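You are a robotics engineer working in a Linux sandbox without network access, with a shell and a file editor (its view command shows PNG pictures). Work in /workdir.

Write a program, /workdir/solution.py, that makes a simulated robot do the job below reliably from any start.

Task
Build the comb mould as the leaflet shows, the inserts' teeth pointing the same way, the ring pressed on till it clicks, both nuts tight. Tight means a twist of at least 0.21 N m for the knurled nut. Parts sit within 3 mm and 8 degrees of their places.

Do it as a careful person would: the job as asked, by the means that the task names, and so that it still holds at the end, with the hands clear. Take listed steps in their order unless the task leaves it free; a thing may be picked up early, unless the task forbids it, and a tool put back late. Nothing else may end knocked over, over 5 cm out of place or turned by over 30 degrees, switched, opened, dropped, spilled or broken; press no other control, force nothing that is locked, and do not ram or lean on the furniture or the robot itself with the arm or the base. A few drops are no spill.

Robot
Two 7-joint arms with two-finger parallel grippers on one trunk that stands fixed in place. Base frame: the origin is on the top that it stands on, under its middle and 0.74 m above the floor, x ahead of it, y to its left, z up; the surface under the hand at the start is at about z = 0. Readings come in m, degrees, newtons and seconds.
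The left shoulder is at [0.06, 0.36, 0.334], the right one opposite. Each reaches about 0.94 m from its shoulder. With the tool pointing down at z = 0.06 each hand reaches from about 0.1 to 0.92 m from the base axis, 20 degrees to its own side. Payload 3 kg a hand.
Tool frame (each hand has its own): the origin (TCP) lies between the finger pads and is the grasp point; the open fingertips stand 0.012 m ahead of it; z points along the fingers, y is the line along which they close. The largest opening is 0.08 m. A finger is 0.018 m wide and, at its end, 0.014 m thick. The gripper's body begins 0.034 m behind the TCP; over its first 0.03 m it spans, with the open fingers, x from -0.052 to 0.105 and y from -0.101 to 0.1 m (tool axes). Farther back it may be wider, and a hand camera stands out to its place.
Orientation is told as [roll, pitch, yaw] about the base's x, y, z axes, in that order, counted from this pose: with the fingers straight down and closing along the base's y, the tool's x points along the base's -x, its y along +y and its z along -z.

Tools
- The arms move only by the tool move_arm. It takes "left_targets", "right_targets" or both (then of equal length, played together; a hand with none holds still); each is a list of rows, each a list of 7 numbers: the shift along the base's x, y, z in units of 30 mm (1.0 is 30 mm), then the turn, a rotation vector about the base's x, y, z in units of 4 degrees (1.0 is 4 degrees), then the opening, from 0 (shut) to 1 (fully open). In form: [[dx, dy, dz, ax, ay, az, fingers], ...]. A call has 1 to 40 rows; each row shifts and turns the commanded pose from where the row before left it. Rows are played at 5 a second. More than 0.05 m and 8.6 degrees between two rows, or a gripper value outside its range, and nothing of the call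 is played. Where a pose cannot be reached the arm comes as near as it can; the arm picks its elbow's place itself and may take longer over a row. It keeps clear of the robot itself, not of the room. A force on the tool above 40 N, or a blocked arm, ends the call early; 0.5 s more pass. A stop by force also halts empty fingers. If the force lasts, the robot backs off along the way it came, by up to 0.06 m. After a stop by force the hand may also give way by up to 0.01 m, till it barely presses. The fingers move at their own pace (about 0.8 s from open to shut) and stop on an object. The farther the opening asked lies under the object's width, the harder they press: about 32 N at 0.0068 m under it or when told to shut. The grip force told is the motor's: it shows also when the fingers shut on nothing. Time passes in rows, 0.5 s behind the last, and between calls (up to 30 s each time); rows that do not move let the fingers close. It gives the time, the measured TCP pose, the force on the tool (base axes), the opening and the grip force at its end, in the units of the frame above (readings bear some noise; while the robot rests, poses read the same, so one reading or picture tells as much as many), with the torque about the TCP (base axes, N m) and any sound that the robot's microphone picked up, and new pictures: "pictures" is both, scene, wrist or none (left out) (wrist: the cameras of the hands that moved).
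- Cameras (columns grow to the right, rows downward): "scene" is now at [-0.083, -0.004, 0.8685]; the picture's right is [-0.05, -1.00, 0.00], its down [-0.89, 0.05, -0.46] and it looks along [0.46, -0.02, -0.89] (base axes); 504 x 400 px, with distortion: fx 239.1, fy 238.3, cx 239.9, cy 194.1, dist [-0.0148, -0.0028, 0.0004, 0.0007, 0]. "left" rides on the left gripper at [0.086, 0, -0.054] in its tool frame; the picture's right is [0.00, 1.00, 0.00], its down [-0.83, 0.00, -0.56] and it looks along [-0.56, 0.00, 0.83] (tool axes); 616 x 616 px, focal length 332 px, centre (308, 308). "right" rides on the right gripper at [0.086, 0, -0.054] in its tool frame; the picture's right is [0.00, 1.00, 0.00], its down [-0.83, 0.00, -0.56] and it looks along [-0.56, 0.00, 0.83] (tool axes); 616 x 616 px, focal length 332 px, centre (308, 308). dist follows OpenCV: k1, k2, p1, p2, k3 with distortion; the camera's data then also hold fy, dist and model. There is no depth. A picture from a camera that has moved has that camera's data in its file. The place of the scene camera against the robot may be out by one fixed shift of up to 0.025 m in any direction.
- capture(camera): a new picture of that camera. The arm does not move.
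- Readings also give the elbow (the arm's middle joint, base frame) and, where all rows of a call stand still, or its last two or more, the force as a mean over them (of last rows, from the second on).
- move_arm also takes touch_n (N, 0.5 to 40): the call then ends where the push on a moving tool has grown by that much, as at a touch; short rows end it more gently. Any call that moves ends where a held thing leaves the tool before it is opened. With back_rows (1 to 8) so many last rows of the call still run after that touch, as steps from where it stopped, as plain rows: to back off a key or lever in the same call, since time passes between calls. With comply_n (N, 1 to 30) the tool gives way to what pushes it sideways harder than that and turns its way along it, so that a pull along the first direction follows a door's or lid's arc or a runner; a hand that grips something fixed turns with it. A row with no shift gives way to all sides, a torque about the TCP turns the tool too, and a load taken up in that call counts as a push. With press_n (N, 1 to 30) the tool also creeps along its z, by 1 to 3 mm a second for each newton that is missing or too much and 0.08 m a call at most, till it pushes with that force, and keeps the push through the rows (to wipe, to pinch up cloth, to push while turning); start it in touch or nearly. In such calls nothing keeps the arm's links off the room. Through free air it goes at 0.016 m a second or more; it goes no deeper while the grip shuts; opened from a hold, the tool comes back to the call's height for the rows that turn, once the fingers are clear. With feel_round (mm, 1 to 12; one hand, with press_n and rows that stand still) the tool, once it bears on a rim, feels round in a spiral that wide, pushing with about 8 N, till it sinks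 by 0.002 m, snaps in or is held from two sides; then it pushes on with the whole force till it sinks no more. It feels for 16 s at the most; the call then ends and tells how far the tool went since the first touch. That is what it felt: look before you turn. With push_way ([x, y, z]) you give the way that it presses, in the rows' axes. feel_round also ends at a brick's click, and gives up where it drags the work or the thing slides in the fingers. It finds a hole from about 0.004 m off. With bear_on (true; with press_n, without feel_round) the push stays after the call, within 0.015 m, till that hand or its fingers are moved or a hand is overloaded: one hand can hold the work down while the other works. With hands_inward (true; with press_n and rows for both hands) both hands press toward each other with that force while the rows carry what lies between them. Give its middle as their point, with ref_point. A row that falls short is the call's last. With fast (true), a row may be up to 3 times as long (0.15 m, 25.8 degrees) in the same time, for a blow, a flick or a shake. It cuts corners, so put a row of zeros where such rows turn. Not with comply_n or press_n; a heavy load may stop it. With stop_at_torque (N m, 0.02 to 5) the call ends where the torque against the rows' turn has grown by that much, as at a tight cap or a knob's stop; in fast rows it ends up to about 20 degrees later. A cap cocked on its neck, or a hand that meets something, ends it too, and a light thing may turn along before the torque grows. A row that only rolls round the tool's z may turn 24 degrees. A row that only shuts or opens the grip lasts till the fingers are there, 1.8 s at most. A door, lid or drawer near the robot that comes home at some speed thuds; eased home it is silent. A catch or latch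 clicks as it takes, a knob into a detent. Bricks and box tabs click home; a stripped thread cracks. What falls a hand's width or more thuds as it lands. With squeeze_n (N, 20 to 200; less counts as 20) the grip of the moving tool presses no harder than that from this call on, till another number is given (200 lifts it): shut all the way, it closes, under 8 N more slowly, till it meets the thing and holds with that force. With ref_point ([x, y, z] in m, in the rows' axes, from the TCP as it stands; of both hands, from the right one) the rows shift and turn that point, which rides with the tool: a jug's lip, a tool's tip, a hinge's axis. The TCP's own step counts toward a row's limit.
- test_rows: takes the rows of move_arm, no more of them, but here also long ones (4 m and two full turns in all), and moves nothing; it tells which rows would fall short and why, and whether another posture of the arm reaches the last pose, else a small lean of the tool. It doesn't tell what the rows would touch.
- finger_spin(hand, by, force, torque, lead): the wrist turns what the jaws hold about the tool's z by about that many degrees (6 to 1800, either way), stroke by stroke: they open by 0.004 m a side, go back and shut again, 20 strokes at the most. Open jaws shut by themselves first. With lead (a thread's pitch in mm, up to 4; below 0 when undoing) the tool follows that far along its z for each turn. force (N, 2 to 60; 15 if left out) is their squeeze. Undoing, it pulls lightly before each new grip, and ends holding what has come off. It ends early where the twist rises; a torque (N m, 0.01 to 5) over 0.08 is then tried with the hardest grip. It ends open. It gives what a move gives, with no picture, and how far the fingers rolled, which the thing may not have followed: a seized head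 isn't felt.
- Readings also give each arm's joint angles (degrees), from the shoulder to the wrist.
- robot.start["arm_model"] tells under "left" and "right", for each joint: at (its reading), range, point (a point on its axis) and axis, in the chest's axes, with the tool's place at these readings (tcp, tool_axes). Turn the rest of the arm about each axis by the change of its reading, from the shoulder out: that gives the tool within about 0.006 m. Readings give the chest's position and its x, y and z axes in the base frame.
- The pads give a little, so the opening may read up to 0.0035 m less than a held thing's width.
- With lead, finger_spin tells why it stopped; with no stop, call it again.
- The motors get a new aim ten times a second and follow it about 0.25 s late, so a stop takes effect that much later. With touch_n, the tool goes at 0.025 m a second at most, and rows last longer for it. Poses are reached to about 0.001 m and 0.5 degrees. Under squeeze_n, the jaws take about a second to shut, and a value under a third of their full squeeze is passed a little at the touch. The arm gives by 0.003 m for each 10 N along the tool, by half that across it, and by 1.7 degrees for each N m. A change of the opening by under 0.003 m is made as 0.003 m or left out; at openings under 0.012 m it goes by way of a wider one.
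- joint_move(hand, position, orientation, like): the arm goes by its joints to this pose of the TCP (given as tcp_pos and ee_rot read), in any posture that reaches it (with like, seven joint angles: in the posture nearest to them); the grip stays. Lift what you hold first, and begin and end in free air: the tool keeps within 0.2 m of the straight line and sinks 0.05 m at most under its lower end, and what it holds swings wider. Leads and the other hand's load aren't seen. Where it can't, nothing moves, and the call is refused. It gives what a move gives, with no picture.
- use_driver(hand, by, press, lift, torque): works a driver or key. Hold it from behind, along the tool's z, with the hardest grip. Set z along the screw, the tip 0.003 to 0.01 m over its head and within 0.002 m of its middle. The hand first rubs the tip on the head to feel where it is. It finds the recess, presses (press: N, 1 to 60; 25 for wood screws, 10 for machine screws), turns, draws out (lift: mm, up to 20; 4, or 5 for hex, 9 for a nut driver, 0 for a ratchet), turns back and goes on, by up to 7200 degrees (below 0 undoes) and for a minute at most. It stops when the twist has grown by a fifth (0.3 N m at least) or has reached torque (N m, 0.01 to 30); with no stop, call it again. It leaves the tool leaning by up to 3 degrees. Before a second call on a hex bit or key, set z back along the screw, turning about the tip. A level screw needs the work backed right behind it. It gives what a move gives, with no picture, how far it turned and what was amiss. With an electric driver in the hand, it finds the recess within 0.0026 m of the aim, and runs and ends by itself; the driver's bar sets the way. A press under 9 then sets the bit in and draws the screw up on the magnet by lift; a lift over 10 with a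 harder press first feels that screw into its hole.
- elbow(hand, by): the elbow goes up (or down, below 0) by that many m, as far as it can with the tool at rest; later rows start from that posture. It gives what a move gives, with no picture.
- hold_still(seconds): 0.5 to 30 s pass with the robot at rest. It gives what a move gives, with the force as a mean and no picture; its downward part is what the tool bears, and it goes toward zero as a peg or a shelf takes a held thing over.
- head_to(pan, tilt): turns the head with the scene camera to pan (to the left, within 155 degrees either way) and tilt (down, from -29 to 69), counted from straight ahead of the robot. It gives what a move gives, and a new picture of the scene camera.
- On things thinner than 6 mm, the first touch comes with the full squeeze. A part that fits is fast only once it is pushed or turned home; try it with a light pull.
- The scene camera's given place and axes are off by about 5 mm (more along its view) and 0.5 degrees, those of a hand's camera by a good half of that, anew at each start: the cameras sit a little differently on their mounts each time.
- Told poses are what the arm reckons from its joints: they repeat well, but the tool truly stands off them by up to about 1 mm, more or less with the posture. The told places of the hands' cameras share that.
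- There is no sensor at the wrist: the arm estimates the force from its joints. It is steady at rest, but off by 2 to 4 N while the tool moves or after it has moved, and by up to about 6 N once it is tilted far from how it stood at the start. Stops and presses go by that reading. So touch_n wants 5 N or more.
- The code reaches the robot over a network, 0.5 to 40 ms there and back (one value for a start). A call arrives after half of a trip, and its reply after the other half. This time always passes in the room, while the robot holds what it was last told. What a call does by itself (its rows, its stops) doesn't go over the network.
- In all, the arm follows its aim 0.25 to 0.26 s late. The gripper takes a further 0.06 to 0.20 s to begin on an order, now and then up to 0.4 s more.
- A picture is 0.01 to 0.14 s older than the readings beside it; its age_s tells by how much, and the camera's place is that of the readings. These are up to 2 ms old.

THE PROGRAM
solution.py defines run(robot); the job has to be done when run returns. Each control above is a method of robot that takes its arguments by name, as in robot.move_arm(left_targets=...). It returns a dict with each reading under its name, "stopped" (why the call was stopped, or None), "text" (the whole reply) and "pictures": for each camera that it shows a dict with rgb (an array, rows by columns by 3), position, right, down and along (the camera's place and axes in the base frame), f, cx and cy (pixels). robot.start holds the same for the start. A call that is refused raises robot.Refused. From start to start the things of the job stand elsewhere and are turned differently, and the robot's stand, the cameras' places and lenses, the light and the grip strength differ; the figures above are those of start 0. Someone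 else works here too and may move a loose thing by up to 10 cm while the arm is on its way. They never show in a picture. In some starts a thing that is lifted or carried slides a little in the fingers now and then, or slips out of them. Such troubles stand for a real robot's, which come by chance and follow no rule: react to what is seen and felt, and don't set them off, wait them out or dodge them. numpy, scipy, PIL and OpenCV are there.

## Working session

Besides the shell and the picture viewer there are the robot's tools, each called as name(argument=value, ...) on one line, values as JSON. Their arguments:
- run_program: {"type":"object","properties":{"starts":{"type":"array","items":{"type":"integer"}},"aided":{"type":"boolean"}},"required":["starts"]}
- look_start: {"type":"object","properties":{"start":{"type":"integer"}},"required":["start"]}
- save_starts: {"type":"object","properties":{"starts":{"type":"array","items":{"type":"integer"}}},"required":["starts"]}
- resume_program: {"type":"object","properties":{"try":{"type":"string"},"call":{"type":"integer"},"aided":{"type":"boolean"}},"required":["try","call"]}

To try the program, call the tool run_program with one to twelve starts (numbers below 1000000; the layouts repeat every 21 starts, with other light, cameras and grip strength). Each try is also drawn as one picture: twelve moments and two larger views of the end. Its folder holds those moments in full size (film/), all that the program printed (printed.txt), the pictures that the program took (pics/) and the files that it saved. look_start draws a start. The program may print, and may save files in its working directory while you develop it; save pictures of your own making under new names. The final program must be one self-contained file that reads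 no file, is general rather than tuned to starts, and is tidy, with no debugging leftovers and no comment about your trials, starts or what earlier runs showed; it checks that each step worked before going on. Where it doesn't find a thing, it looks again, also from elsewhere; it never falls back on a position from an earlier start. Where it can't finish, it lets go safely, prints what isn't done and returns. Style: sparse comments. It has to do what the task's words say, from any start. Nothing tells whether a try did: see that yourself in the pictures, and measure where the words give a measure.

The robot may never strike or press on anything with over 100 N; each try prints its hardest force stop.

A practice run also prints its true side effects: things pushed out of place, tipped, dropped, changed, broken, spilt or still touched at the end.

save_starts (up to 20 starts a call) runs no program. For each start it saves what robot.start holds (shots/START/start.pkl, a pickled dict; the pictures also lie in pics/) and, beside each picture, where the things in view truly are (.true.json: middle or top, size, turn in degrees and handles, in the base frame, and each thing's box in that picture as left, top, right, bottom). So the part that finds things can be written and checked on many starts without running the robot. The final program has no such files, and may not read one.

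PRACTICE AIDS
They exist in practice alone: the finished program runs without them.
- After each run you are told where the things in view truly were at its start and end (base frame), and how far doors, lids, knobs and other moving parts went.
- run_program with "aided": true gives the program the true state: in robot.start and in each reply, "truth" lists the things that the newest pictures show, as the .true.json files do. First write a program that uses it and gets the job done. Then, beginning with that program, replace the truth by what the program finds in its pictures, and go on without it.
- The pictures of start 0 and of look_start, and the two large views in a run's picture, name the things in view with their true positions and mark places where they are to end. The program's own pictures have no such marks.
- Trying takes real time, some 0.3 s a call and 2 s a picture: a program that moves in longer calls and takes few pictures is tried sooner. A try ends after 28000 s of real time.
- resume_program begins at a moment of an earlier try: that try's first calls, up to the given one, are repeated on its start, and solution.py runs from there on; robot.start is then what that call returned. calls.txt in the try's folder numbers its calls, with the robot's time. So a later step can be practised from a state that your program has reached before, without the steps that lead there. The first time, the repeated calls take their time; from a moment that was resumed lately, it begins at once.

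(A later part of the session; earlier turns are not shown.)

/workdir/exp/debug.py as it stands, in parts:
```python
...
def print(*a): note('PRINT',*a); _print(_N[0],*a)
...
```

run_program(starts=[269,290,245,210,212,214,217,218,220,222,225,229])

```text
start 269: the program ran to its end; ended at 1740 s after 970 calls; force stops 1, the hardest at 40 N; side effects: none; picture: runs/064_start269/film.png
truly, at the start (base frame, m): mould base middle [0.317, -0.024, 0.049], turned -87.0 degrees; ejector plate middle [0.106, -0.204, 0.024], turned 82.0 degrees; spacer block middle [0.191, 0.031, 0.016], turned 41.0 degrees; return spring middle [0.633, -0.078, 0.011], turned 55.0 degrees; spacer block middle [0.117, -0.06, 0.016], turned -118.0 degrees; return spring middle [0.519, 0.144, 0.011], turned 180.0 degrees; cavity plate middle [0.203, 0.137, 0.008], turned 12.0 degrees; brass comb insert middle [0.214, -0.256, 0.007], turned 139.0 degrees; copper comb insert middle [0.416, 0.073, 0.007], turned -98.0 degrees; guide bush middle [0.843, 0.054, 0.007], turned 97.0 degrees; guide bush middle [0.458, -0.102, 0.007], turned -92.0 degrees; top plate middle [0.691, 0.177, 0.01], turned 64.0 degrees; sprue bush middle [0.438, 0.183, 0.012], turned 104.0 degrees; locating ring middle [0.515, 0.05, 0.006], turned 32.0 degrees; knurled nut middle [0.763, 0.029, 0.008], turned 111.0 degrees; knurled nut middle [0.64, -0.143, 0.008], turned 113.0 degrees
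truly, at the end (base frame, m): mould base middle [0.316, -0.024, 0.049], turned -87.0 degrees; ejector plate middle [0.316, -0.024, 0.04], turned -87.0 degrees; spacer block middle [0.318, -0.09, 0.032], turned 93.0 degrees; cavity plate middle [0.316, -0.024, 0.056], turned 93.0 degrees; top plate middle [0.315, -0.023, 0.074], turned -87.0 degrees; sprue bush middle [0.315, -0.023, 0.084], turned -114.0 degrees; locating ring middle [0.315, -0.023, 0.09], turned 179.0 degrees; knurled nut middle [0.319, -0.09, 0.092], turned -64.0 degrees; knurled nut middle [0.313, 0.042, 0.092], turned -112.0 degrees
Trying again: the cavity isn't where it was.
Trying again: the cavity slipped out.
Trying again: the bush slipped out.
The mould is built.

start 290: the program ran to its end; ended at 1431 s after 839 calls; force stops 0; side effects: none; picture: runs/064_start290/film.png
truly, at the start (base frame, m): mould base middle [0.317, -0.024, 0.049], turned -87.0 degrees; ejector plate middle [0.106, -0.204, 0.024], turned 82.0 degrees; spacer block middle [0.191, 0.031, 0.016], turned 41.0 degrees; return spring middle [0.633, -0.078, 0.011], turned 55.0 degrees; spacer block middle [0.117, -0.06, 0.016], turned -118.0 degrees; return spring middle [0.519, 0.144, 0.011], turned 180.0 degrees; cavity plate middle [0.203, 0.137, 0.008], turned 12.0 degrees; brass comb insert middle [0.214, -0.256, 0.007], turned 139.0 degrees; copper comb insert middle [0.416, 0.073, 0.007], turned -98.0 degrees; guide bush middle [0.843, 0.054, 0.007], turned 97.0 degrees; top plate middle [0.691, 0.177, 0.01], turned 64.0 degrees; sprue bush middle [0.438, 0.183, 0.012], turned 104.0 degrees; locating ring middle [0.515, 0.05, 0.006], turned 32.0 degrees; knurled nut middle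 [0.763, 0.029, 0.008], turned 111.0 degrees; knurled nut middle [0.64, -0.143, 0.008], turned 113.0 degrees; leaflet middle [0.4, 0.326, 0.133], turned 2.0 degrees
truly, at the end (base frame, m): mould base middle [0.316, -0.024, 0.049], turned -87.0 degrees; ejector plate middle [0.316, -0.024, 0.04], turned 93.0 degrees; spacer block middle [0.319, -0.09, 0.032], turned 93.0 degrees; spacer block middle [0.312, 0.042, 0.032], turned -87.0 degrees; cavity plate middle [0.316, -0.024, 0.056], turned 93.0 degrees; top plate middle [0.317, -0.024, 0.074], turned 93.0 degrees; sprue bush middle [0.317, -0.024, 0.084], turned 70.0 degrees; locating ring middle [0.317, -0.024, 0.09], turned -74.0 degrees; knurled nut middle [0.319, -0.09, 0.092], turned -98.0 degrees; knurled nut middle [0.312, 0.042, 0.092], turned -8.0 degrees
The mould is built.

start 245: the program ran to its end; ended at 1787 s after 995 calls; force stops 1, the hardest at 40 N; side effects: none; picture: runs/064_start245/film.png
truly, at the start (base frame, m): mould base middle [0.44, 0.056, 0.049], turned 6.0 degrees; ejector plate middle [0.294, -0.216, 0.024], turned -145.0 degrees; spacer block middle [0.251, -0.022, 0.016], turned 71.0 degrees; spacer block middle [0.226, 0.083, 0.016], turned -58.0 degrees; cavity plate middle [0.194, 0.157, 0.008], turned -2.0 degrees; brass comb insert middle [0.1, -0.017, 0.007], turned 104.0 degrees; copper comb insert middle [0.148, -0.151, 0.007], turned 137.0 degrees; guide bush middle [0.813, -0.016, 0.007], turned 100.0 degrees; guide bush middle [0.527, 0.145, 0.007], turned -17.0 degrees; top plate middle [0.465, -0.17, 0.01], turned -7.0 degrees; sprue bush middle [0.651, -0.143, 0.012], turned -101.0 degrees; locating ring middle [0.804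, 0.142, 0.006], turned 45.0 degrees; knurled nut middle [0.605, 0.077, 0.008], turned -132.0 degrees; knurled nut middle [0.702, 0.099, 0.008], turned 113.0 degrees; leaflet middle [0.394, 0.321, 0.133], turned 1.0 degrees; bush stand middle [0.695, 0.035, 0.007], turned 0.0 degrees
truly, at the end (base frame, m): mould base middle [0.44, 0.056, 0.049], turned 6.0 degrees; ejector plate middle [0.44, 0.056, 0.04], turned 6.0 degrees; spacer block middle [0.375, 0.05, 0.032], turned -174.0 degrees; spacer block middle [0.506, 0.062, 0.032], turned 6.0 degrees; cavity plate middle [0.44, 0.056, 0.056], turned 6.0 degrees; guide bush middle [0.506, 0.062, 0.071], turned -72.0 degrees; guide bush middle [0.375, 0.049, 0.071], turned 67.0 degrees; top plate middle [0.44, 0.055, 0.074], turned 5.0 degrees; sprue bush middle [0.44, 0.055, 0.084], turned 101.0 degrees; locating ring middle [0.44, 0.055, 0.09], turned -28.0 degrees; knurled nut middle [0.375, 0.05, 0.092], turned 4.0 degrees; knurled nut middle [0.506, 0.063, 0.092], turned -103.0 degrees
Trying again: the spacer isn't where it was.
Trying again: the cavity slipped out.
Trying again: the base isn't where it was.
Trying again: no free way for the right arm.
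Trying again: no free way for the right arm.
Trying again: no free way for the right arm.
Trying again: no free way for the right arm.
Trying again: no free way for the right arm.
Trying again: no free way for the right arm.
Trying again: no free way for the right arm.
Trying again: no free way for the right arm.
Trying again: no free way for the right arm.
Trying again: no free way for the right arm.
Trying again: the brass slipped out.
The mould is built.

start 210: the program ran to its end; ended at 1487 s after 847 calls; force stops 0; side effects: none; picture: runs/064_start210/film.png
truly, at the start (base frame, m): mould base middle [0.519, 0.04, 0.049], turned -178.0 degrees; ejector plate middle [0.407, -0.223, 0.024], turned -178.0 degrees; spacer block middle [0.211, -0.082, 0.016], turned -74.0 degrees; return spring middle [0.52, -0.074, 0.011], turned 135.0 degrees; spacer block middle [0.109, 0.061, 0.016], turned 150.0 degrees; cavity plate middle [0.302, 0.121, 0.008], turned -180.0 degrees; brass comb insert middle [0.303, -0.28, 0.007], turned -52.0 degrees; copper comb insert middle [0.143, 0.202, 0.007], turned -67.0 degrees; guide bush middle [0.782, -0.06, 0.007], turned 174.0 degrees; top plate middle [0.74, 0.259, 0.01], turned 100.0 degrees; sprue bush middle [0.625, -0.064, 0.012], turned 4.0 degrees; locating ring middle [0.858, -0.048, 0.006], turned 21.0 degrees; knurled nut middle [0.819, 0.053, 0.008], turned 150.0 degrees; knurled nut middle [0.41, -0.114, 0.008], turned -156.0 degrees; leaflet middle [0.432, 0.293, 0.133], turned 1.0 degrees; bush stand middle [0.745, 0.035, 0.007], turned 0.0 degrees
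truly, at the end (base frame, m): mould base middle [0.519, 0.04, 0.049], turned -178.0 degrees; ejector plate middle [0.519, 0.04, 0.04], turned -178.0 degrees; spacer block middle [0.453, 0.037, 0.032], turned 2.0 degrees; spacer block middle [0.585, 0.042, 0.032], turned -178.0 degrees; cavity plate middle [0.519, 0.04, 0.056], turned -178.0 degrees; top plate middle [0.519, 0.04, 0.074], turned -178.0 degrees; sprue bush middle [0.52, 0.04, 0.084], turned -174.0 degrees; locating ring middle [0.519, 0.04, 0.09], turned 168.0 degrees; knurled nut middle [0.585, 0.042, 0.092], turned 19.0 degrees; knurled nut middle [0.453, 0.037, 0.092], turned -180.0 degrees
The mould is built.

start 212: the program ran to its end; ended at 1655 s after 972 calls; force stops 1, the hardest at 40 N; side effects: none; picture: runs/064_start212/film.png
truly, at the start (base frame, m): mould base middle [0.446, 0.169, 0.049], turned -90.0 degrees; ejector plate middle [0.314, 0.197, 0.024], turned -41.0 degrees; spacer block middle [0.507, 0.309, 0.016], turned 66.0 degrees; spacer block middle [0.239, 0.425, 0.016], turned -31.0 degrees; return spring middle [0.565, 0.211, 0.011], turned -44.0 degrees; cavity plate middle [0.494, 0.402, 0.008], turned -9.0 degrees; brass comb insert middle [0.346, 0.44, 0.007], turned -96.0 degrees; copper comb insert middle [0.256, 0.312, 0.007], turned -116.0 degrees; top plate middle [0.566, -0.132, 0.01], turned 95.0 degrees; sprue bush middle [0.437, -0.258, 0.012], turned 13.0 degrees; locating ring middle [0.485, 0.02, 0.006], turned -104.0 degrees; knurled nut middle [0.266, -0.001, 0.008], turned 113.0 degrees; knurled nut middle [0.322, 0.07, 0.008], turned 107.0 degrees; bush stand middle [0.435, -0.095, 0.007], turned -90.0 degrees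; leaflet middle [0.7, 0.22, 0.133], turned -91.0 degrees
truly, at the end (base frame, m): mould base middle [0.446, 0.169, 0.049], turned -90.0 degrees; ejector plate middle [0.446, 0.169, 0.04], turned -90.0 degrees; spacer block middle [0.445, 0.235, 0.032], turned 90.0 degrees; spacer block middle [0.445, 0.103, 0.032], turned 90.0 degrees; cavity plate middle [0.446, 0.169, 0.056], turned -90.0 degrees; brass comb insert middle [0.446, 0.194, 0.065], turned -90.0 degrees; copper comb insert middle [0.445, 0.144, 0.065], turned -90.0 degrees; guide bush middle [0.446, 0.235, 0.071], turned -5.0 degrees; top plate middle [0.445, 0.17, 0.074], turned 90.0 degrees; locating ring middle [0.445, 0.17, 0.09], turned -172.0 degrees; knurled nut middle [0.446, 0.103, 0.092], turned -161.0 degrees; knurled nut middle [0.446, 0.235, 0.092], turned -163.0 degrees
Trying again: the brass slipped out.
Trying again: the brass slipped out.
Trying again: the copper slipped out.
The mould is built.

start 214: the program ran to its end; ended at 5097 s after 2610 calls; force stops 1, the hardest at 40 N; side effects: none; picture: runs/064_start214/film.png
truly, at the start (base frame, m): mould base middle [0.708, -0.175, 0.049], turned 145.0 degrees; ejector plate middle [0.345, 0.007, 0.024], turned -26.0 degrees; spacer block middle [0.136, -0.165, 0.016], turned 3.0 degrees; return spring middle [0.491, -0.073, 0.011], turned -82.0 degrees; spacer block middle [0.185, -0.02, 0.016], turned 34.0 degrees; cavity plate middle [0.324, 0.137, 0.008], turned -25.0 degrees; brass comb insert middle [0.434, -0.09, 0.007], turned 36.0 degrees; copper comb insert middle [0.308, -0.151, 0.007], turned -154.0 degrees; guide bush middle [0.439, -0.156, 0.007], turned 51.0 degrees;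 guide bush middle [0.646, 0.059, 0.007], turned -76.0 degrees; top plate middle [0.761, 0.108, 0.01], turned 8.0 degrees; sprue bush middle [0.781, 0.214, 0.012], turned 41.0 degrees; locating ring middle [0.57, 0.015, 0.006], turned -31.0 degrees; knurled nut middle [0.606, 0.119, 0.008], turned -12.0 degrees; knurled nut middle [0.454, 0.124, 0.008], turned -69.0 degrees; leaflet middle [0.459, 0.32, 0.133], turned -3.0 degrees
truly, at the end (base frame, m): mould base middle [0.708, -0.175, 0.049], turned 145.0 degrees; ejector plate middle [0.707, -0.175, 0.04], turned -35.0 degrees; spacer block middle [0.762, -0.213, 0.032], turned 145.0 degrees; return spring middle [0.676, -0.153, 0.037], turned 72.0 degrees; spacer block middle [0.653, -0.137, 0.032], turned 145.0 degrees; return spring middle [0.738, -0.197, 0.037], turned -40.0 degrees; cavity plate middle [0.708, -0.175, 0.056], turned 145.0 degrees; top plate middle [0.709, -0.176, 0.074], turned 145.0 degrees; sprue bush middle [0.709, -0.176, 0.084], turned -53.0 degrees; locating ring middle [0.709, -0.176, 0.09], turned -56.0 degrees; knurled nut middle [0.715, -0.023, 0.015], turned -112.0 degrees; knurled nut middle [0.654, -0.137, 0.092], turned -7.0 degrees
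Trying again: the right arm was stopped.
Trying again: the spacer slipped out.
Trying again: the nut slipped out.
Trying again: the nut can't be found.
Trying again: the nut can't be found.
Trying again: the nut can't be found.
Trying again: the nut isn't where it was.
Trying again: the nut isn't where it was.
Trying again: the nut can't be found.
Trying again: the nut isn't where it was.
Trying again: the nut isn't where it was.
Trying again: the nut isn't where it was.
Trying again: the nut can't be found.
Trying again: the nut isn't where it was.
Trying again: the nut isn't where it was.
Trying again: the nut can't be found.
Trying again: the nut isn't where it was.
Trying again: the nut can't be found.
Trying again: the nut isn't where it was.
Trying again: the nut isn't where it was.
Trying again: the nut can't be found.
Trying again: the nut can't be found.
Not done: nut.

start 217: the program ran to its end; ended at 1465 s after 807 calls; force stops 0; side effects: none; picture: runs/064_start217/film.png
truly, at the start (base frame, m): mould base middle [0.513, 0.077, 0.049], turned 154.0 degrees; ejector plate middle [0.147, -0.055, 0.024], turned -76.0 degrees; spacer block middle [0.547, -0.142, 0.016], turned 151.0 degrees; spacer block middle [0.349, 0.139, 0.016], turned -27.0 degrees; cavity plate middle [0.162, 0.115, 0.008], turned -104.0 degrees; brass comb insert middle [0.401, -0.146, 0.007], turned 166.0 degrees; copper comb insert middle [0.348, -0.067, 0.007], turned 159.0 degrees; guide bush middle [0.709, 0.032, 0.007], turned -11.0 degrees; guide bush middle [0.899, 0.226, 0.007], turned 81.0 degrees; top plate middle [0.713, -0.214, 0.01], turned 117.0 degrees; sprue bush middle [0.704, 0.128, 0.012], turned -75.0 degrees; locating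 ring middle [0.823, -0.032, 0.006], turned 28.0 degrees; knurled nut middle [0.897, -0.113, 0.008], turned 134.0 degrees; knurled nut middle [0.655, -0.032, 0.008], turned -86.0 degrees; leaflet middle [0.503, 0.301, 0.133], turned -2.0 degrees
truly, at the end (base frame, m): mould base middle [0.513, 0.077, 0.049], turned 154.0 degrees; ejector plate middle [0.513, 0.077, 0.04], turned -26.0 degrees; spacer block middle [0.453, 0.106, 0.032], turned 154.0 degrees; spacer block middle [0.572, 0.048, 0.032], turned 154.0 degrees; cavity plate middle [0.513, 0.077, 0.056], turned -26.0 degrees; guide bush middle [0.454, 0.106, 0.071], turned 156.0 degrees; guide bush middle [0.573, 0.049, 0.071], turned 106.0 degrees; top plate middle [0.513, 0.078, 0.074], turned 154.0 degrees; sprue bush middle [0.514, 0.078, 0.084], turned 80.0 degrees; locating ring middle [0.513, 0.078, 0.09], turned -143.0 degrees; knurled nut middle [0.572, 0.048, 0.092], turned 39.0 degrees; knurled nut middle [0.453, 0.106, 0.092], turned 72.0 degrees
The mould is built.

start 218: the program ran to its end; ended at 2028 s after 1111 calls; force stops 0; side effects: none; picture: runs/064_start218/film.png
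truly, at the start (base frame, m): mould base middle [0.541, 0.04, 0.049], turned -10.0 degrees; ejector plate middle [0.314, 0.006, 0.024], turned 153.0 degrees; spacer block middle [0.459, -0.2, 0.016], turned 25.0 degrees; spacer block middle [0.148, -0.017, 0.016], turned 69.0 degrees; cavity plate middle [0.313, 0.161, 0.008], turned 3.0 degrees; brass comb insert middle [0.598, -0.147, 0.007], turned 144.0 degrees; copper comb insert middle [0.162, -0.209, 0.007], turned 84.0 degrees; guide bush middle [0.42, -0.065, 0.007], turned 71.0 degrees; guide bush middle [0.487, 0.154, 0.007], turned -9.0 degrees; top plate middle [0.731, -0.133, 0.01], turned 130.0 degrees; sprue bush middle [0.867, -0.022, 0.012], turned 15.0 degrees; locating ring middle [0.602, -0.064, 0.006], turned 18.0 degrees; knurled nut middle [0.717, 0.249, 0.008], turned 69.0 degrees; knurled nut middle [0.616, 0.149, 0.008], turned -140.0 degrees; leaflet middle [0.432, 0.317, 0.133], turned 1.0 degrees; bush stand middle [0.795, 0.035, 0.007], turned 0.0 degrees
truly, at the end (base frame, m): mould base middle [0.539, 0.037, 0.049], turned -11.0 degrees; ejector plate middle [0.539, 0.037, 0.04], turned -11.0 degrees; spacer block middle [0.474, 0.049, 0.032], turned 170.0 degrees; spacer block middle [0.604, 0.024, 0.032], turned 170.0 degrees; cavity plate middle [0.539, 0.037, 0.056], turned 170.0 degrees; top plate middle [0.539, 0.037, 0.074], turned -11.0 degrees; sprue bush middle [0.539, 0.038, 0.084], turned 157.0 degrees; locating ring middle [0.539, 0.037, 0.09], turned 128.0 degrees; knurled nut middle [0.604, 0.025, 0.092], turned 130.0 degrees; knurled nut middle [0.474, 0.049, 0.092], turned -96.0 degrees
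Trying again: the spring slipped out.
Trying again: the spring slipped out.
Trying again: the spring isn't where it was.
Trying again: the spring slipped out.
The mould is built.

start 220: the program ran to its end; ended at 1475 s after 820 calls; force stops 1, the hardest at 40 N; side effects: none; picture: runs/064_start220/film.png
truly, at the start (base frame, m): mould base middle [0.302, 0.137, 0.049], turned -43.0 degrees; ejector plate middle [0.456, 0.264, 0.024], turned 60.0 degrees; spacer block middle [0.534, 0.182, 0.016], turned -168.0 degrees; return spring middle [0.506, 0.077, 0.011], turned 158.0 degrees; spacer block middle [0.452, 0.473, 0.016], turned 38.0 degrees; return spring middle [0.415, 0.352, 0.011], turned 104.0 degrees; cavity plate middle [0.665, 0.312, 0.008], turned -106.0 degrees; brass comb insert middle [0.345, 0.395, 0.007], turned 106.0 degrees; copper comb insert middle [0.614, 0.466, 0.007], turned 2.0 degrees; guide bush middle [0.34, -0.248, 0.007], turned 133.0 degrees; top plate middle [0.249, -0.153, 0.01], turned -132.0 degrees; sprue bush middle [0.214, -0.043, 0.012], turned 5.0 degrees; locating ring middle [0.149, -0.277, 0.006], turned 123.0 degrees; knurled nut middle [0.269, -0.01, 0.008], turned 118.0 degrees; knurled nut middle [0.179, 0.113, 0.008], turned -140.0 degrees; leaflet middle [0.554, -0.088, 0.133], turned -134.0 degrees
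truly, at the end (base frame, m): mould base middle [0.302, 0.137, 0.049], turned -44.0 degrees; ejector plate middle [0.302, 0.137, 0.04], turned 136.0 degrees; spacer block middle [0.254, 0.182, 0.032], turned 136.0 degrees; spacer block middle [0.35, 0.091, 0.032], turned 136.0 degrees; cavity plate middle [0.302, 0.137, 0.056], turned -44.0 degrees; copper comb insert middle [0.32, 0.119, 0.065], turned -44.0 degrees; guide bush middle [0.35, 0.091, 0.071], turned -84.0 degrees; guide bush middle [0.255, 0.182, 0.071], turned 177.0 degrees; top plate middle [0.303, 0.136, 0.074], turned -44.0 degrees; locating ring middle [0.303, 0.136, 0.09], turned -93.0 degrees; knurled nut middle [0.254, 0.182, 0.092], turned 116.0 degrees; knurled nut middle [0.35, 0.091, 0.092], turned 42.0 degrees
Trying again: the ejector isn't where it was.
The mould is built.

start 222: the program ran to its end; ended at 1336 s after 744 calls; force stops 0; side effects: none; picture: runs/064_start222/film.png
truly, at the start (base frame, m): mould base middle [0.332, 0.164, 0.049], turned -172.0 degrees; ejector plate middle [0.429, 0.384, 0.024], turned -64.0 degrees; spacer block middle [0.412, 0.546, 0.016], turned -75.0 degrees; return spring middle [0.537, 0.155, 0.011], turned 37.0 degrees; spacer block middle [0.192, 0.227, 0.016], turned -178.0 degrees; return spring middle [0.486, 0.515, 0.011], turned 124.0 degrees; cavity plate middle [0.549, 0.404, 0.008], turned -80.0 degrees; brass comb insert middle [0.547, 0.27, 0.007], turned 83.0 degrees; copper comb insert middle [0.408, 0.651, 0.007], turned -134.0 degrees; guide bush middle [0.332, -0.218, 0.007], turned -41.0 degrees; top plate middle [0.612, -0.11, 0.01], turned 5.0 degrees; sprue bush middle [0.504, 0.015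, 0.012], turned -100.0 degrees; locating ring middle [0.241, -0.097, 0.006], turned -125.0 degrees; knurled nut middle [0.482, 0.226, 0.008], turned 141.0 degrees; knurled nut middle [0.332, 0.038, 0.008], turned 34.0 degrees; bush stand middle [0.435, -0.095, 0.007], turned -90.0 degrees
truly, at the end (base frame, m): mould base middle [0.332, 0.164, 0.049], turned -172.0 degrees; ejector plate middle [0.332, 0.164, 0.04], turned -172.0 degrees; spacer block middle [0.267, 0.156, 0.032], turned -172.0 degrees; spacer block middle [0.397, 0.173, 0.032], turned 8.0 degrees; cavity plate middle [0.332, 0.165, 0.056], turned -172.0 degrees; brass comb insert middle [0.306, 0.161, 0.065], turned 8.0 degrees; copper comb insert middle [0.356, 0.168, 0.065], turned 8.0 degrees; guide bush middle [0.398, 0.174, 0.071], turned -95.0 degrees; top plate middle [0.333, 0.165, 0.074], turned 8.0 degrees; sprue bush middle [0.333, 0.166, 0.084], turned -70.0 degrees; locating ring middle [0.333, 0.165, 0.09], turned -67.0 degrees; knurled nut middle [0.267, 0.155, 0.092], turned -46.0 degrees; knurled nut middle [0.397, 0.173, 0.092], turned -48.0 degrees
The mould is built.

start 225: the program ran to its end; ended at 1452 s after 803 calls; force stops 0; side effects: none; picture: runs/064_start225/film.png
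truly, at the start (base frame, m): mould base middle [0.448, 0.185, 0.049], turned -87.0 degrees; ejector plate middle [0.306, 0.209, 0.024], turned 120.0 degrees; spacer block middle [0.415, 0.358, 0.016], turned -133.0 degrees; return spring middle [0.408, 0.429, 0.011], turned -86.0 degrees; spacer block middle [0.412, 0.621, 0.016], turned -70.0 degrees; return spring middle [0.46, 0.532, 0.011], turned -158.0 degrees; cavity plate middle [0.552, 0.365, 0.008], turned -88.0 degrees; copper comb insert middle [0.383, 0.509, 0.007], turned 119.0 degrees; top plate middle [0.506, -0.18, 0.01], turned 97.0 degrees; sprue bush middle [0.423, -0.25, 0.012], turned 77.0 degrees; locating ring middle [0.31, 0.068, 0.006], turned 166.0 degrees; knurled nut middle [0.392, 0.016, 0.008], turned -17.0 degrees; knurled nut middle [0.359, -0.165, 0.008], turned 34.0 degrees; leaflet middle [0.71, 0.309, 0.133], turned -87.0 degrees; bush stand middle [0.435, -0.095, 0.007], turned -90.0 degrees
truly, at the end (base frame, m): mould base middle [0.448, 0.185, 0.049], turned -87.0 degrees; ejector plate middle [0.448, 0.185, 0.04], turned 93.0 degrees; spacer block middle [0.451, 0.119, 0.032], turned 93.0 degrees; spacer block middle [0.444, 0.251, 0.032], turned -87.0 degrees; cavity plate middle [0.447, 0.185, 0.056], turned -87.0 degrees; brass comb insert middle [0.446, 0.21, 0.065], turned -87.0 degrees; copper comb insert middle [0.449, 0.16, 0.065], turned -87.0 degrees; guide bush middle [0.452, 0.119, 0.071], turned 70.0 degrees; top plate middle [0.448, 0.186, 0.074], turned 93.0 degrees; sprue bush middle [0.448, 0.186, 0.084], turned -56.0 degrees; locating ring middle [0.448, 0.186, 0.09], turned -16.0 degrees; knurled nut middle [0.445, 0.251, 0.092], turned 145.0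 degrees; knurled nut middle [0.451, 0.119, 0.092], turned 15.0 degrees
The mould is built.

start 229: the program ran to its end; ended at 1364 s after 769 calls; force stops 0; side effects: none; picture: runs/064_start229/film.png
truly, at the start (base frame, m): mould base middle [0.561, 0.023, 0.049], turned -1.0 degrees; ejector plate middle [0.532, -0.147, 0.024], turned -108.0 degrees; spacer block middle [0.387, -0.188, 0.016], turned -77.0 degrees; return spring middle [0.587, 0.143, 0.011], turned -154.0 degrees; spacer block middle [0.181, 0.011, 0.016], turned 0.0 degrees; return spring middle [0.513, 0.15, 0.011], turned -69.0 degrees; cavity plate middle [0.329, -0.004, 0.008], turned -92.0 degrees; brass comb insert middle [0.209, 0.086, 0.007], turned -33.0 degrees; copper comb insert middle [0.267, 0.175, 0.007], turned -41.0 degrees; guide bush middle [0.419, -0.008, 0.007], turned 120.0 degrees; guide bush middle [0.455, 0.107, 0.007], turned 108.0 degrees; top plate middle [0.854, 0.202, 0.01], turned -24.0 degrees; sprue bush middle [0.708, -0.173, 0.012], turned -173.0 degrees; locating ring middle [0.728, -0.055, 0.006], turned 152.0 degrees; knurled nut middle [0.429, -0.106, 0.008], turned 158.0 degrees; knurled nut middle [0.457, -0.189, 0.008], turned -89.0 degrees
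truly, at the end (base frame, m): mould base middle [0.561, 0.023, 0.049], turned -1.0 degrees; ejector plate middle [0.561, 0.023, 0.04], turned 179.0 degrees; spacer block middle [0.495, 0.023, 0.032], turned -1.0 degrees; spacer block middle [0.627, 0.021, 0.032], turned -1.0 degrees; cavity plate middle [0.561, 0.023, 0.056], turned 179.0 degrees; brass comb insert middle [0.536, 0.024, 0.065], turned -1.0 degrees; guide bush middle [0.627, 0.022, 0.071], turned 136.0 degrees; guide bush middle [0.495, 0.024, 0.071], turned -164.0 degrees; top plate middle [0.561, 0.024, 0.074], turned 179.0 degrees; sprue bush middle [0.561, 0.024, 0.084], turned 111.0 degrees; locating ring middle [0.561, 0.024, 0.09], turned 49.0 degrees; knurled nut middle [0.495, 0.024, 0.092], turned 113.0 degrees; knurled nut middle [0.627, 0.021, 0.092], turned 24.0 degrees
The mould is built.
```

```bash
cd /workdir; cp /tmp/final_064.py /workdir/exp/final_064.py.txt; python - <<'EOF'
for s in (220,212,269,245,210,290):
    L=[l.split() for l in open(f'/workdir/runs/064_start{s}/calls.txt')]
    t=[float(l[1]) for l in L]; out=[]; run=[]
    for i,l in enumerate(L):
        if l[3] in('move_arm',): run.append('%.0f'%(t[i]-t[i-1]))
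        else:
            if len(run)>=5 : out.append('%d:'%(i-len(run)+1)+','.join(run))
            run=[]
    print(s,' | '.join(out))
EOF
```

```text
220 294:2,3,1,8,1,2 | 321:2,2,1,1,2 | 454:2,2,1,1,2 | 580:2,2,1,1,2 | 610:1,2,3,1,1,1 | 649:1,2,1,1,3 | 743:1,2,1,1,3
212 98:2,3,1,8,1,2 | 129:2,2,1,1,2 | 259:2,2,1,1,2 | 326:2,3,1,4,1,2 | 400:1,2,2,1,2 | 453:2,2,1,1,1 | 506:2,2,1,1,1 | 526:1,2,2,1,2 | 756:1,2,3,3,2,1 | 797:1,2,1,1,3 | 899:1,2,1,1,3
269 86:2,3,1,6,1,2 | 125:2,3,1,5,1,2 | 151:2,2,1,2,2 | 300:1,2,2,1,1,2 | 334:3,2,1,1,1 | 351:1,2,1,1,2 | 403:2,3,1,4,1,2 | 430:2,2,1,1,1 | 730:1,2,3,2,1 | 767:1,2,1,1,3 | 865:2,2,1,1,2 | 893:1,2,5,1,1,3
245 92:2,3,2,7,1,2 | 190:2,2,1,2,1 | 243:2,2,1,1,2 | 293:2,2,1,1,2 | 344:2,2,1,1,1 | 452:2,3,4,2,2 | 540:2,2,1,1,1 | 633:2,2,1,1,2 | 779:1,2,3,1,1,1 | 820:1,2,1,1,3 | 918:1,2,1,1,3
210 87:2,3,1,6,1,2 | 123:2,3,2,7,1,2 | 259:2,2,1,1,1 | 288:2,6,1,2,2 | 353:2,2,1,1,1 | 460:1,3,2,2,2 | 489:2,2,1,1,1 | 588:2,2,1,1,2 | 619:1,2,3,3,2,2 | 658:1,2,1,1,3 | 748:2,2,1,1,2 | 777:1,2,1,1,3
290 126:2,3,1,7,1,2 | 152:2,2,1,2,1 | 292:2,1,6,1,2 | 318:2,2,1,1,1 | 613:1,2,3,2,1 | 650:1,2,1,1,3 | 735:2,2,1,1,2 | 763:1,2,1,1,3
```

View /workdir/runs/064_start214/film.png

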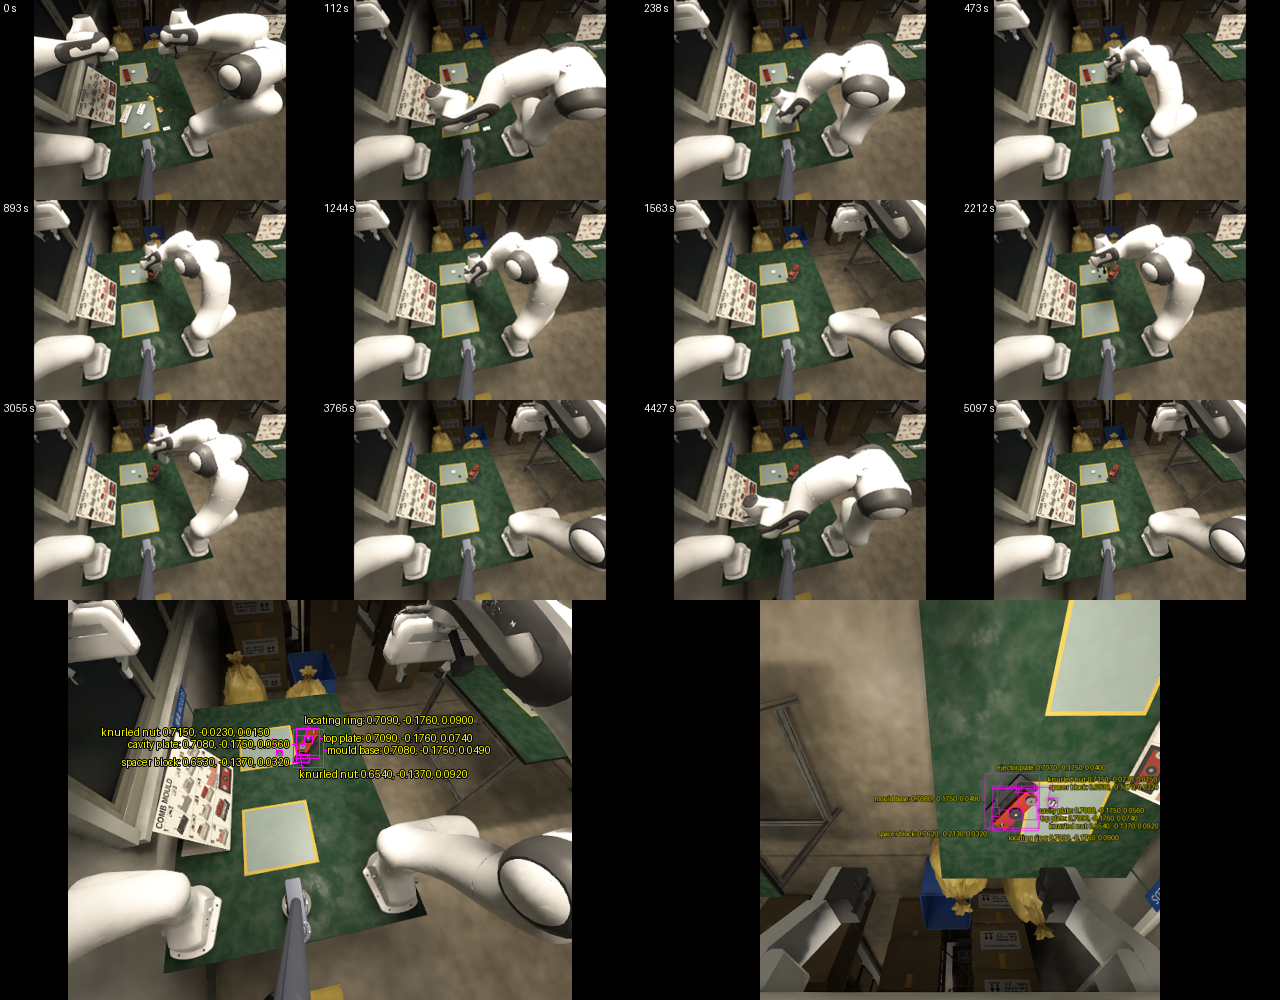

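```bash
cd /workdir; cat src/d_find.py | sed -n 1,260p
```

```text
# ---------------------------------------------------------------- finding things

FAINT, FOUND, CLEAR, SURE, GROOVED = 0.42, 0.5, 0.62, 0.75, 0.4
INSERTS = ("brass", "copper")
# Upside down, these parts show all the edges that they show upright, and a pocket or a hub too.
FLIP_BONUS = {"top": 0.15, "nut": 0.08}


def plane(xs, ys, z):
    return np.dstack([*np.meshgrid(xs, ys, indexing="ij"), np.full((len(xs), len(ys)), z)])


def find_bench(view):
    """The frame between the two taped squares; its y runs towards the wall or away from it."""
    step = 4 * MM
    xs, ys = np.arange(-0.3, 1.3, step), np.arange(-0.8, 0.9, step)
    yellow = yellowness(view.sample(view.project(plane(xs, ys, 0.0))))
    tape = np.clip(yellow - cv2.medianBlur(yellow, 5), -0.1, 0.25)
    tape = cv2.GaussianBlur(tape, (0, 0), 0.8)
    side = Shape(0, 0, 0, step=8).frame(280, 280, 0).rows[:, :3]
    lines = np.vstack([side + (x, 0, 0) for x in (-0.252, 0.252)])
    best = (-1, None)
    for yaw in np.arange(0, 180, 0.75):
        kernel = np.zeros((221, 221), np.float32)
        kernel[tuple((apply(turn(z=yaw), lines)[:, :2] / step + 110.5).astype(int).T)] = 1 / len(lines)
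        scores = cv2.filter2D(tape, -1, kernel, borderType=cv2.BORDER_CONSTANT)
        i, j = np.unravel_index(scores.argmax(), scores.shape)
        best = max(best, (scores[i, j], planar(xs[i], ys[j], yaw)), key=lambda b: b[0])
    return best[1]


def find_leaflet(view, bench):
    """Match, the leaflet, and the bench frame turned so that its y runs towards the wall."""
    found = []
    for frame in (bench, bench @ turn(z=180)):
        leaflet = Thing("leaflet", frame @ shift(0, 0.27), leaflet_shape())
        places = grid(np.arange(-0.4, 0.4, 0.006), np.arange(0.15, 0.36, 0.006), np.arange(-15, 16, 1.5))
        poses = placed(frame, places)
        in_sight = view.inside(view.project(apply(poses, leaflet.shape.rows[::8, :3]))).mean(1)
        share = len(outline(view, leaflet)[0]) / len(leaflet.shape.rows)
        scores = edge_scores([view], leaflet, poses, most=90) * np.minimum(in_sight, share)
        leaflet.pose = poses[scores.argmax()]
        found.append((scores.max(), leaflet, frame))
    return max(found, key=lambda f: f[0])


def finger_offset(views):
    """Where a hand's open fingers show, against where they should, in the tool frame."""
    mean = copy.copy(views[0])
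    mean.rgb = np.mean([v.rgb for v in views], 0).astype(np.uint8)
    mean.told, mean.blind, mean.cached_field = mean.mount, [], None
    fingers = Thing("fingers", np.eye(4), fingers_shape())
    for reach, step in ((12, 1.0), (1.2, 0.15)):
        offsets = grid(*[span(-reach, reach, step) * MM] * 3)
        poses = np.tile(fingers.pose, (len(offsets), 1, 1))
        poses[:, :3, 3] += offsets
        fingers.pose = poses[edge_scores([mean], fingers, poses, most=70).argmax()]
    return fingers.pose[:3, 3]


def level_field(views, xs, ys, z, blocks):
    """The views' mean edge direction on a level plane, as complex numbers."""
    points, total, count = plane(xs, ys, z), 0, 0.7
    for view in views:
        coarse = points[::8, ::8].reshape(-1, 3)
        seen = view.sees(coarse, blocks) & (unit(view.pose[:3, 3] - coarse)[:, 2] > 0.5)
        seen = ndimage.binary_erosion(seen.reshape(points[::8, ::8].shape[:2]), border_value=1)
        weight = np.kron(seen, np.ones((8, 8), np.float32))[:len(xs), :len(ys)]
        field = np.zeros(weight.shape, np.complex64)
        for part in ndimage.find_objects(weight.astype(int)):
            f = direction_field(view.sample(view.project(points[part])), 1.0)
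            field[part] = -f[..., 0] + 1j * f[..., 1]
        total, count = total + field * weight, count + weight
    return total / count


def upper_face(thing):
    """The edges of the thing's widest upper face on its footing: places, tangents and weights."""
    rows, stance = thing.shape.rows, thing.stance
    rows = rows[(rows[:, 6:12].reshape(-1, 2, 3) @ stance[2, :3]).max(1) > 0.99]
    tangents = rows[:, 3:6] @ stance[:3, :3].T
    places = apply(stance, rows[:, :3]) + rows[:, 12:13] * np.cross(tangents, Z)
    widest = np.abs(places[:, 2] - places[np.hypot(*places.T[:2]).argmax(), 2]) < 1.2 * MM
    return places[widest], tangents[widest], rows[widest, 13] / rows[widest, 13].sum()


def face_poses(views, thing, spots, others, most):
    """Where, in the region of these spots on one level, the thing's upper face shows best."""
    places, tangents, weights = upper_face(thing)
    step, level = (1 if thing.shape.round else 2) * MM, spots[0, 2]
    half = int(np.hypot(*thing.extent[:2]) / 2 / step) + 2
    xs, ys = (np.arange(a.min() - 0.005 - half * step, a.max() + 0.005 + half * step, step) for a in spots.T[:2])
    size = [fft.next_fast_len(len(a)) for a in (xs, ys)]
    screens = [b for o in others if o.kind == "leaflet" for b in o.blocks()]
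    spectrum = fft.fft2(level_field(views, xs, ys, level + places[0, 2], screens).astype(np.complex64), size)
    best, best_yaw = np.full(size, -1.0), np.zeros(size)
    for yaw in np.arange(0, 1 if thing.spins else thing.shape.period if thing.upright else 360, 80 / half):
        kernel = np.zeros(size, np.complex64)
        np.add.at(kernel, tuple(np.round(apply(turn(z=yaw), places)[:, :2] / step).astype(int).T),
                  -(apply(turn(z=yaw), tangents) @ (1, 1j, 0)) ** 2 * weights)
        scores = fft.ifft2(spectrum * fft.fft2(kernel).conj()).real
        best_yaw[scores > best], best = yaw, np.maximum(best, scores)
    best = best[half:len(xs) - half, half:len(ys) - half]
    i, j = np.nonzero((best == ndimage.maximum_filter(best, half)) & (best > 0.1))
    order = np.argsort(-best[i, j])[:most]
    i, j = i[order] + half, j[order] + half
    return placed(shift(z=level), np.column_stack([xs[i], ys[j], best_yaw[i, j]])) @ thing.stance


def busy_spots(views, spots, others, most):
    """Those places near the spots, on their level and clear of the others, around which most edges run all ways."""
    low, high = spots.min(0), spots.max(0)
    spots = grid(span(low[0], high[0], 0.005), span(low[1], high[1], 0.005), [low[2]])
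    blocks = [(T, half + (0.005, 0.005, 0)) for o in others for T, half in o.blocks()]
    points, total, count = spots + 0.008 * Z, 0, 0.7
    for view in views:
        mixed = cv2.GaussianBlur(np.linalg.norm(view.field, axis=2), (0, 0), 7) \
            - np.linalg.norm(cv2.GaussianBlur(view.field, (0, 0), 7), axis=2)
        seen = view.sees(points, blocks) & (unit(view.pose[:3, 3] - points)[:, 2] > 0.5)
        total, count = total + view.sample(view.project(points), mixed)[:, 0] * seen, count + seen
    worth, chosen = total / count, []
    while len(chosen) < most and worth.max() > 0.02:
        chosen.append(spots[worth.argmax()])
        worth[np.linalg.norm(spots - chosen[-1], axis=1) < 0.018] = 0
    return chosen


def lying_pose(views, thing, spot, others):
    """Where near the spot a round thing on its side matches best."""
    thing.pose, tries = shift(*spot) @ thing.stance, []
    views = best_views(views, thing, others, 3)
    for yaw in range(0, 360 if 180 in thing.shape.tilts else 180, 15):
        footing = planar(*spot[:2], yaw, spot[2])
        thing.pose, poses = footing @ thing.stance, pose_grid(footing, 0.012, 0.0012) @ thing.stance
        scores = edge_scores(views, thing, poses, others, most=50)
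        tries.append((scores.max(), poses[scores.argmax()]))
    return max(tries, key=lambda t: t[0])[1]


def best_views(views, thing, others, most=5):
    worth = [len(outline(v, thing, others)[0]) * (v.pose[2, 3] - thing.pose[2, 3])
             / np.linalg.norm(v.pose[:3, 3] - thing.pose[:3, 3]) ** 2 for v in views]
    return [views[k] for k in np.argsort(worth)[::-1][:most] if worth[k] > 0.3 * max(worth)]


def groove_match(views, kind, pose):
    """How well the dark marks on an insert's face agree with this kind's grooves."""
    points, scores = apply(pose, INSERT_FACE + span(-1.5, 1.5, 0.5)[:, None, None] * X * MM), []
    for view in views:
        seen = view.sees(points[3])
        if seen.mean() > 0.6:
            light = np.log(view.sample(view.project(points[:, seen])).sum(2) + 30 + 1e-3 * points[:, seen, 0])
            scores.append(-np.corrcoef(light, SHAPES[kind].grooves[seen])[-1, :-1].min())
    return np.mean(scores or [0.0])


def overlap(a, b):
    """Do the two claim one place: on one level, with the middle of one lying on the other?"""
    apart = np.linalg.norm(a.middle - b.middle)
    if a.leans or b.leans:
        return apart < 0.012
    return a.kind == b.kind and apart < 0.014 or abs(a.footing[2, 3] - b.footing[2, 3]) < 0.008 and any(
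        (np.abs((inv(s.footing) @ t.footing)[:2, 3]) < s.extent[:2] / 2 + 0.3 * t.extent[:2].min()).all()
        for s, t in ((a, b), (b, a)))


def buried(thing, others):
    """Would the thing's body reach into the bench, or well into or under one of the other blocks?"""
    points = np.vstack([thing.middle - 4 * MM * Z, thing.body])
    for T, half in (o.blocks()[0] for o in others if not o.shape.round):
        x, y, z = apply(inv(T), points).T
        if (np.column_stack([abs(x), abs(y), z * np.sign(T[2, 2])]) < half - np.array([3, 3, 7.5]) * MM).all(1).any():
            return True
    return thing.bottom() < -5 * MM


def confirm(views, thing, others, **how):
    """Fits the thing and rates the result; what is truly there gets more than FOUND."""
    match = fit(views, [thing], others, **how)[0]
    return (match + edge_scores(views, thing, thing.pose[None], others)[0]) / 2


def rate(views, thing, others):
    """Fits and rates a guess at a thing; standing upright speaks for it."""
    views = [] if buried(thing, others) else best_views(views, thing, others)
    if not views:
        return 0.0
    search(views, thing, 0.005, 0, others)
    rating = confirm(views, thing, others, spread=ON_BENCH if thing.on_bench else ON_MOULD)
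    if rating <= FAINT:
        return rating
    if buried(thing, others) or any(overlap(thing, o) for o in others):
        return 0.0
    if thing.upright and thing.kind in INSERTS:
        match = {kind: groove_match(views, kind, thing.pose) for kind in INSERTS}
        return rating + 0.2 if match[thing.kind] == max(match.values()) > GROOVED else 0.0
    return rating + 0.05 * thing.upright + FLIP_BONUS.get(thing.kind, 0) * (tilt_of(thing.pose) > 100)


def guesses(views, kind, spots, others, fallen):
    """Rated guesses at a thing of this kind among the spots; standing upright unless it may have fallen."""
    things, levels, stances = [], spots[:, 2].round(3), SHAPES[kind].stances() if fallen else [UPRIGHT]
    for level in np.unique(levels):
        here = spots[levels == level]
        most = min(len(here), 12)
        for stance in stances:
            guess = Thing(kind, stance, stance=stance)
            if guess.shape.round and not guess.spins:
                poses = [lying_pose(views, guess, spot, others) for spot in busy_spots(views, here, others, most)]
            else:
                poses = face_poses(views, guess, here, others, most)
            if guess.upright and kind in INSERTS:
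                poses = spun(poses, 180)
            things += [Thing(kind, pose, stance=stance) for pose in poses]
    rated = sorted(((rate(views, thing, others), thing) for thing in things), key=lambda guess: -guess[0])
    if fallen and kind != "base" and rated and rated[0][0] < SURE:
        seeds = [[copy.copy(thing) for _, thing in rated if thing.stance is stance][:3] for stance in stances]
        for leaning in itertools.chain(*seeds):
            free_search(best_views(views, leaning, others, 4), leaning, others)
            body = shift(*leaning.shape.boxes[0, :3])
            for guess in leaning, Thing(kind, leaning.pose @ body @ turn(x=180) @ inv(body)):
                guess.take_stance()
                rated.append((rate(views, guess, others) - 0.1, guess))
    return rated


def recognise(views, kinds, spots, others, fallen=False, least=(FOUND, FOUND)):
    """Those of the wanted kinds that rest among the spots, blocks before small round parts; and the doubtful guesses.

    Least is the rating that a thing needs on the bench, and elsewhere, where other things' edges can pass for it.
    """
    found, doubtful = [], []
    for small in (False, True):
        group = [kind for kind in dict.fromkeys(kinds) if SHAPES[kind].round == small]
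        rated = [guess for kind in group for guess in guesses(views, kind, spots, others + found, fallen)]
        for rating, thing in sorted(rated, key=lambda guess: -guess[0]):
            wanted = kinds.count(thing.kind) > sum(t.kind == thing.kind for t in found)
            if rating > FAINT and wanted and not any(overlap(thing, t) for t in found):
                (found if rating > least[not thing.on_bench] else doubtful).append(thing)
        for kind in group: note("recognise", kind, [("+" * (t in found), round(float(r), 2), int(tilt_of(t.stance)), (t.footing[:3, 3] * 1e3).astype(int).tolist()) for r, t in sorted(rated, key=lambda g: -g[0]) if t.kind == kind][:kinds.count(kind) + 2])
    return found, doubtful
```

```bash
cd /workdir; cmp solution.py /tmp/final_064.py && echo same; wc -l solution.py; python -m py_compile solution.py && echo compiles; grep -nE "open\(|truth|pickle|imwrite|np\.save|np\.load" solution.py | head; for s in 269 290 245 210 212 214 217 218 220 222 225 229; do echo "== $s"; tail -n 4 runs/064_start$s/printed.txt; done
```

```text
same
2145 solution.py
compiles
== 269
Trying again: the cavity isn't where it was.
Trying again: the cavity slipped out.
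Trying again: the bush slipped out.
The mould is built.
== 290
The mould is built.
== 245
Trying again: no free way for the right arm.
Trying again: no free way for the right arm.
Trying again: the brass slipped out.
The mould is built.
== 210
The mould is built.
== 212
Trying again: the brass slipped out.
Trying again: the brass slipped out.
Trying again: the copper slipped out.
The mould is built.
== 214
Trying again: the nut isn't where it was.
Trying again: the nut can't be found.
Trying again: the nut can't be found.
Not done: nut.
== 217
The mould is built.
== 218
Trying again: the spring slipped out.
Trying again: the spring isn't where it was.
Trying again: the spring slipped out.
The mould is built.
== 220
Trying again: the ejector isn't where it was.
The mould is built.
== 222
The mould is built.
== 225
The mould is built.
== 229
The mould is built.
```

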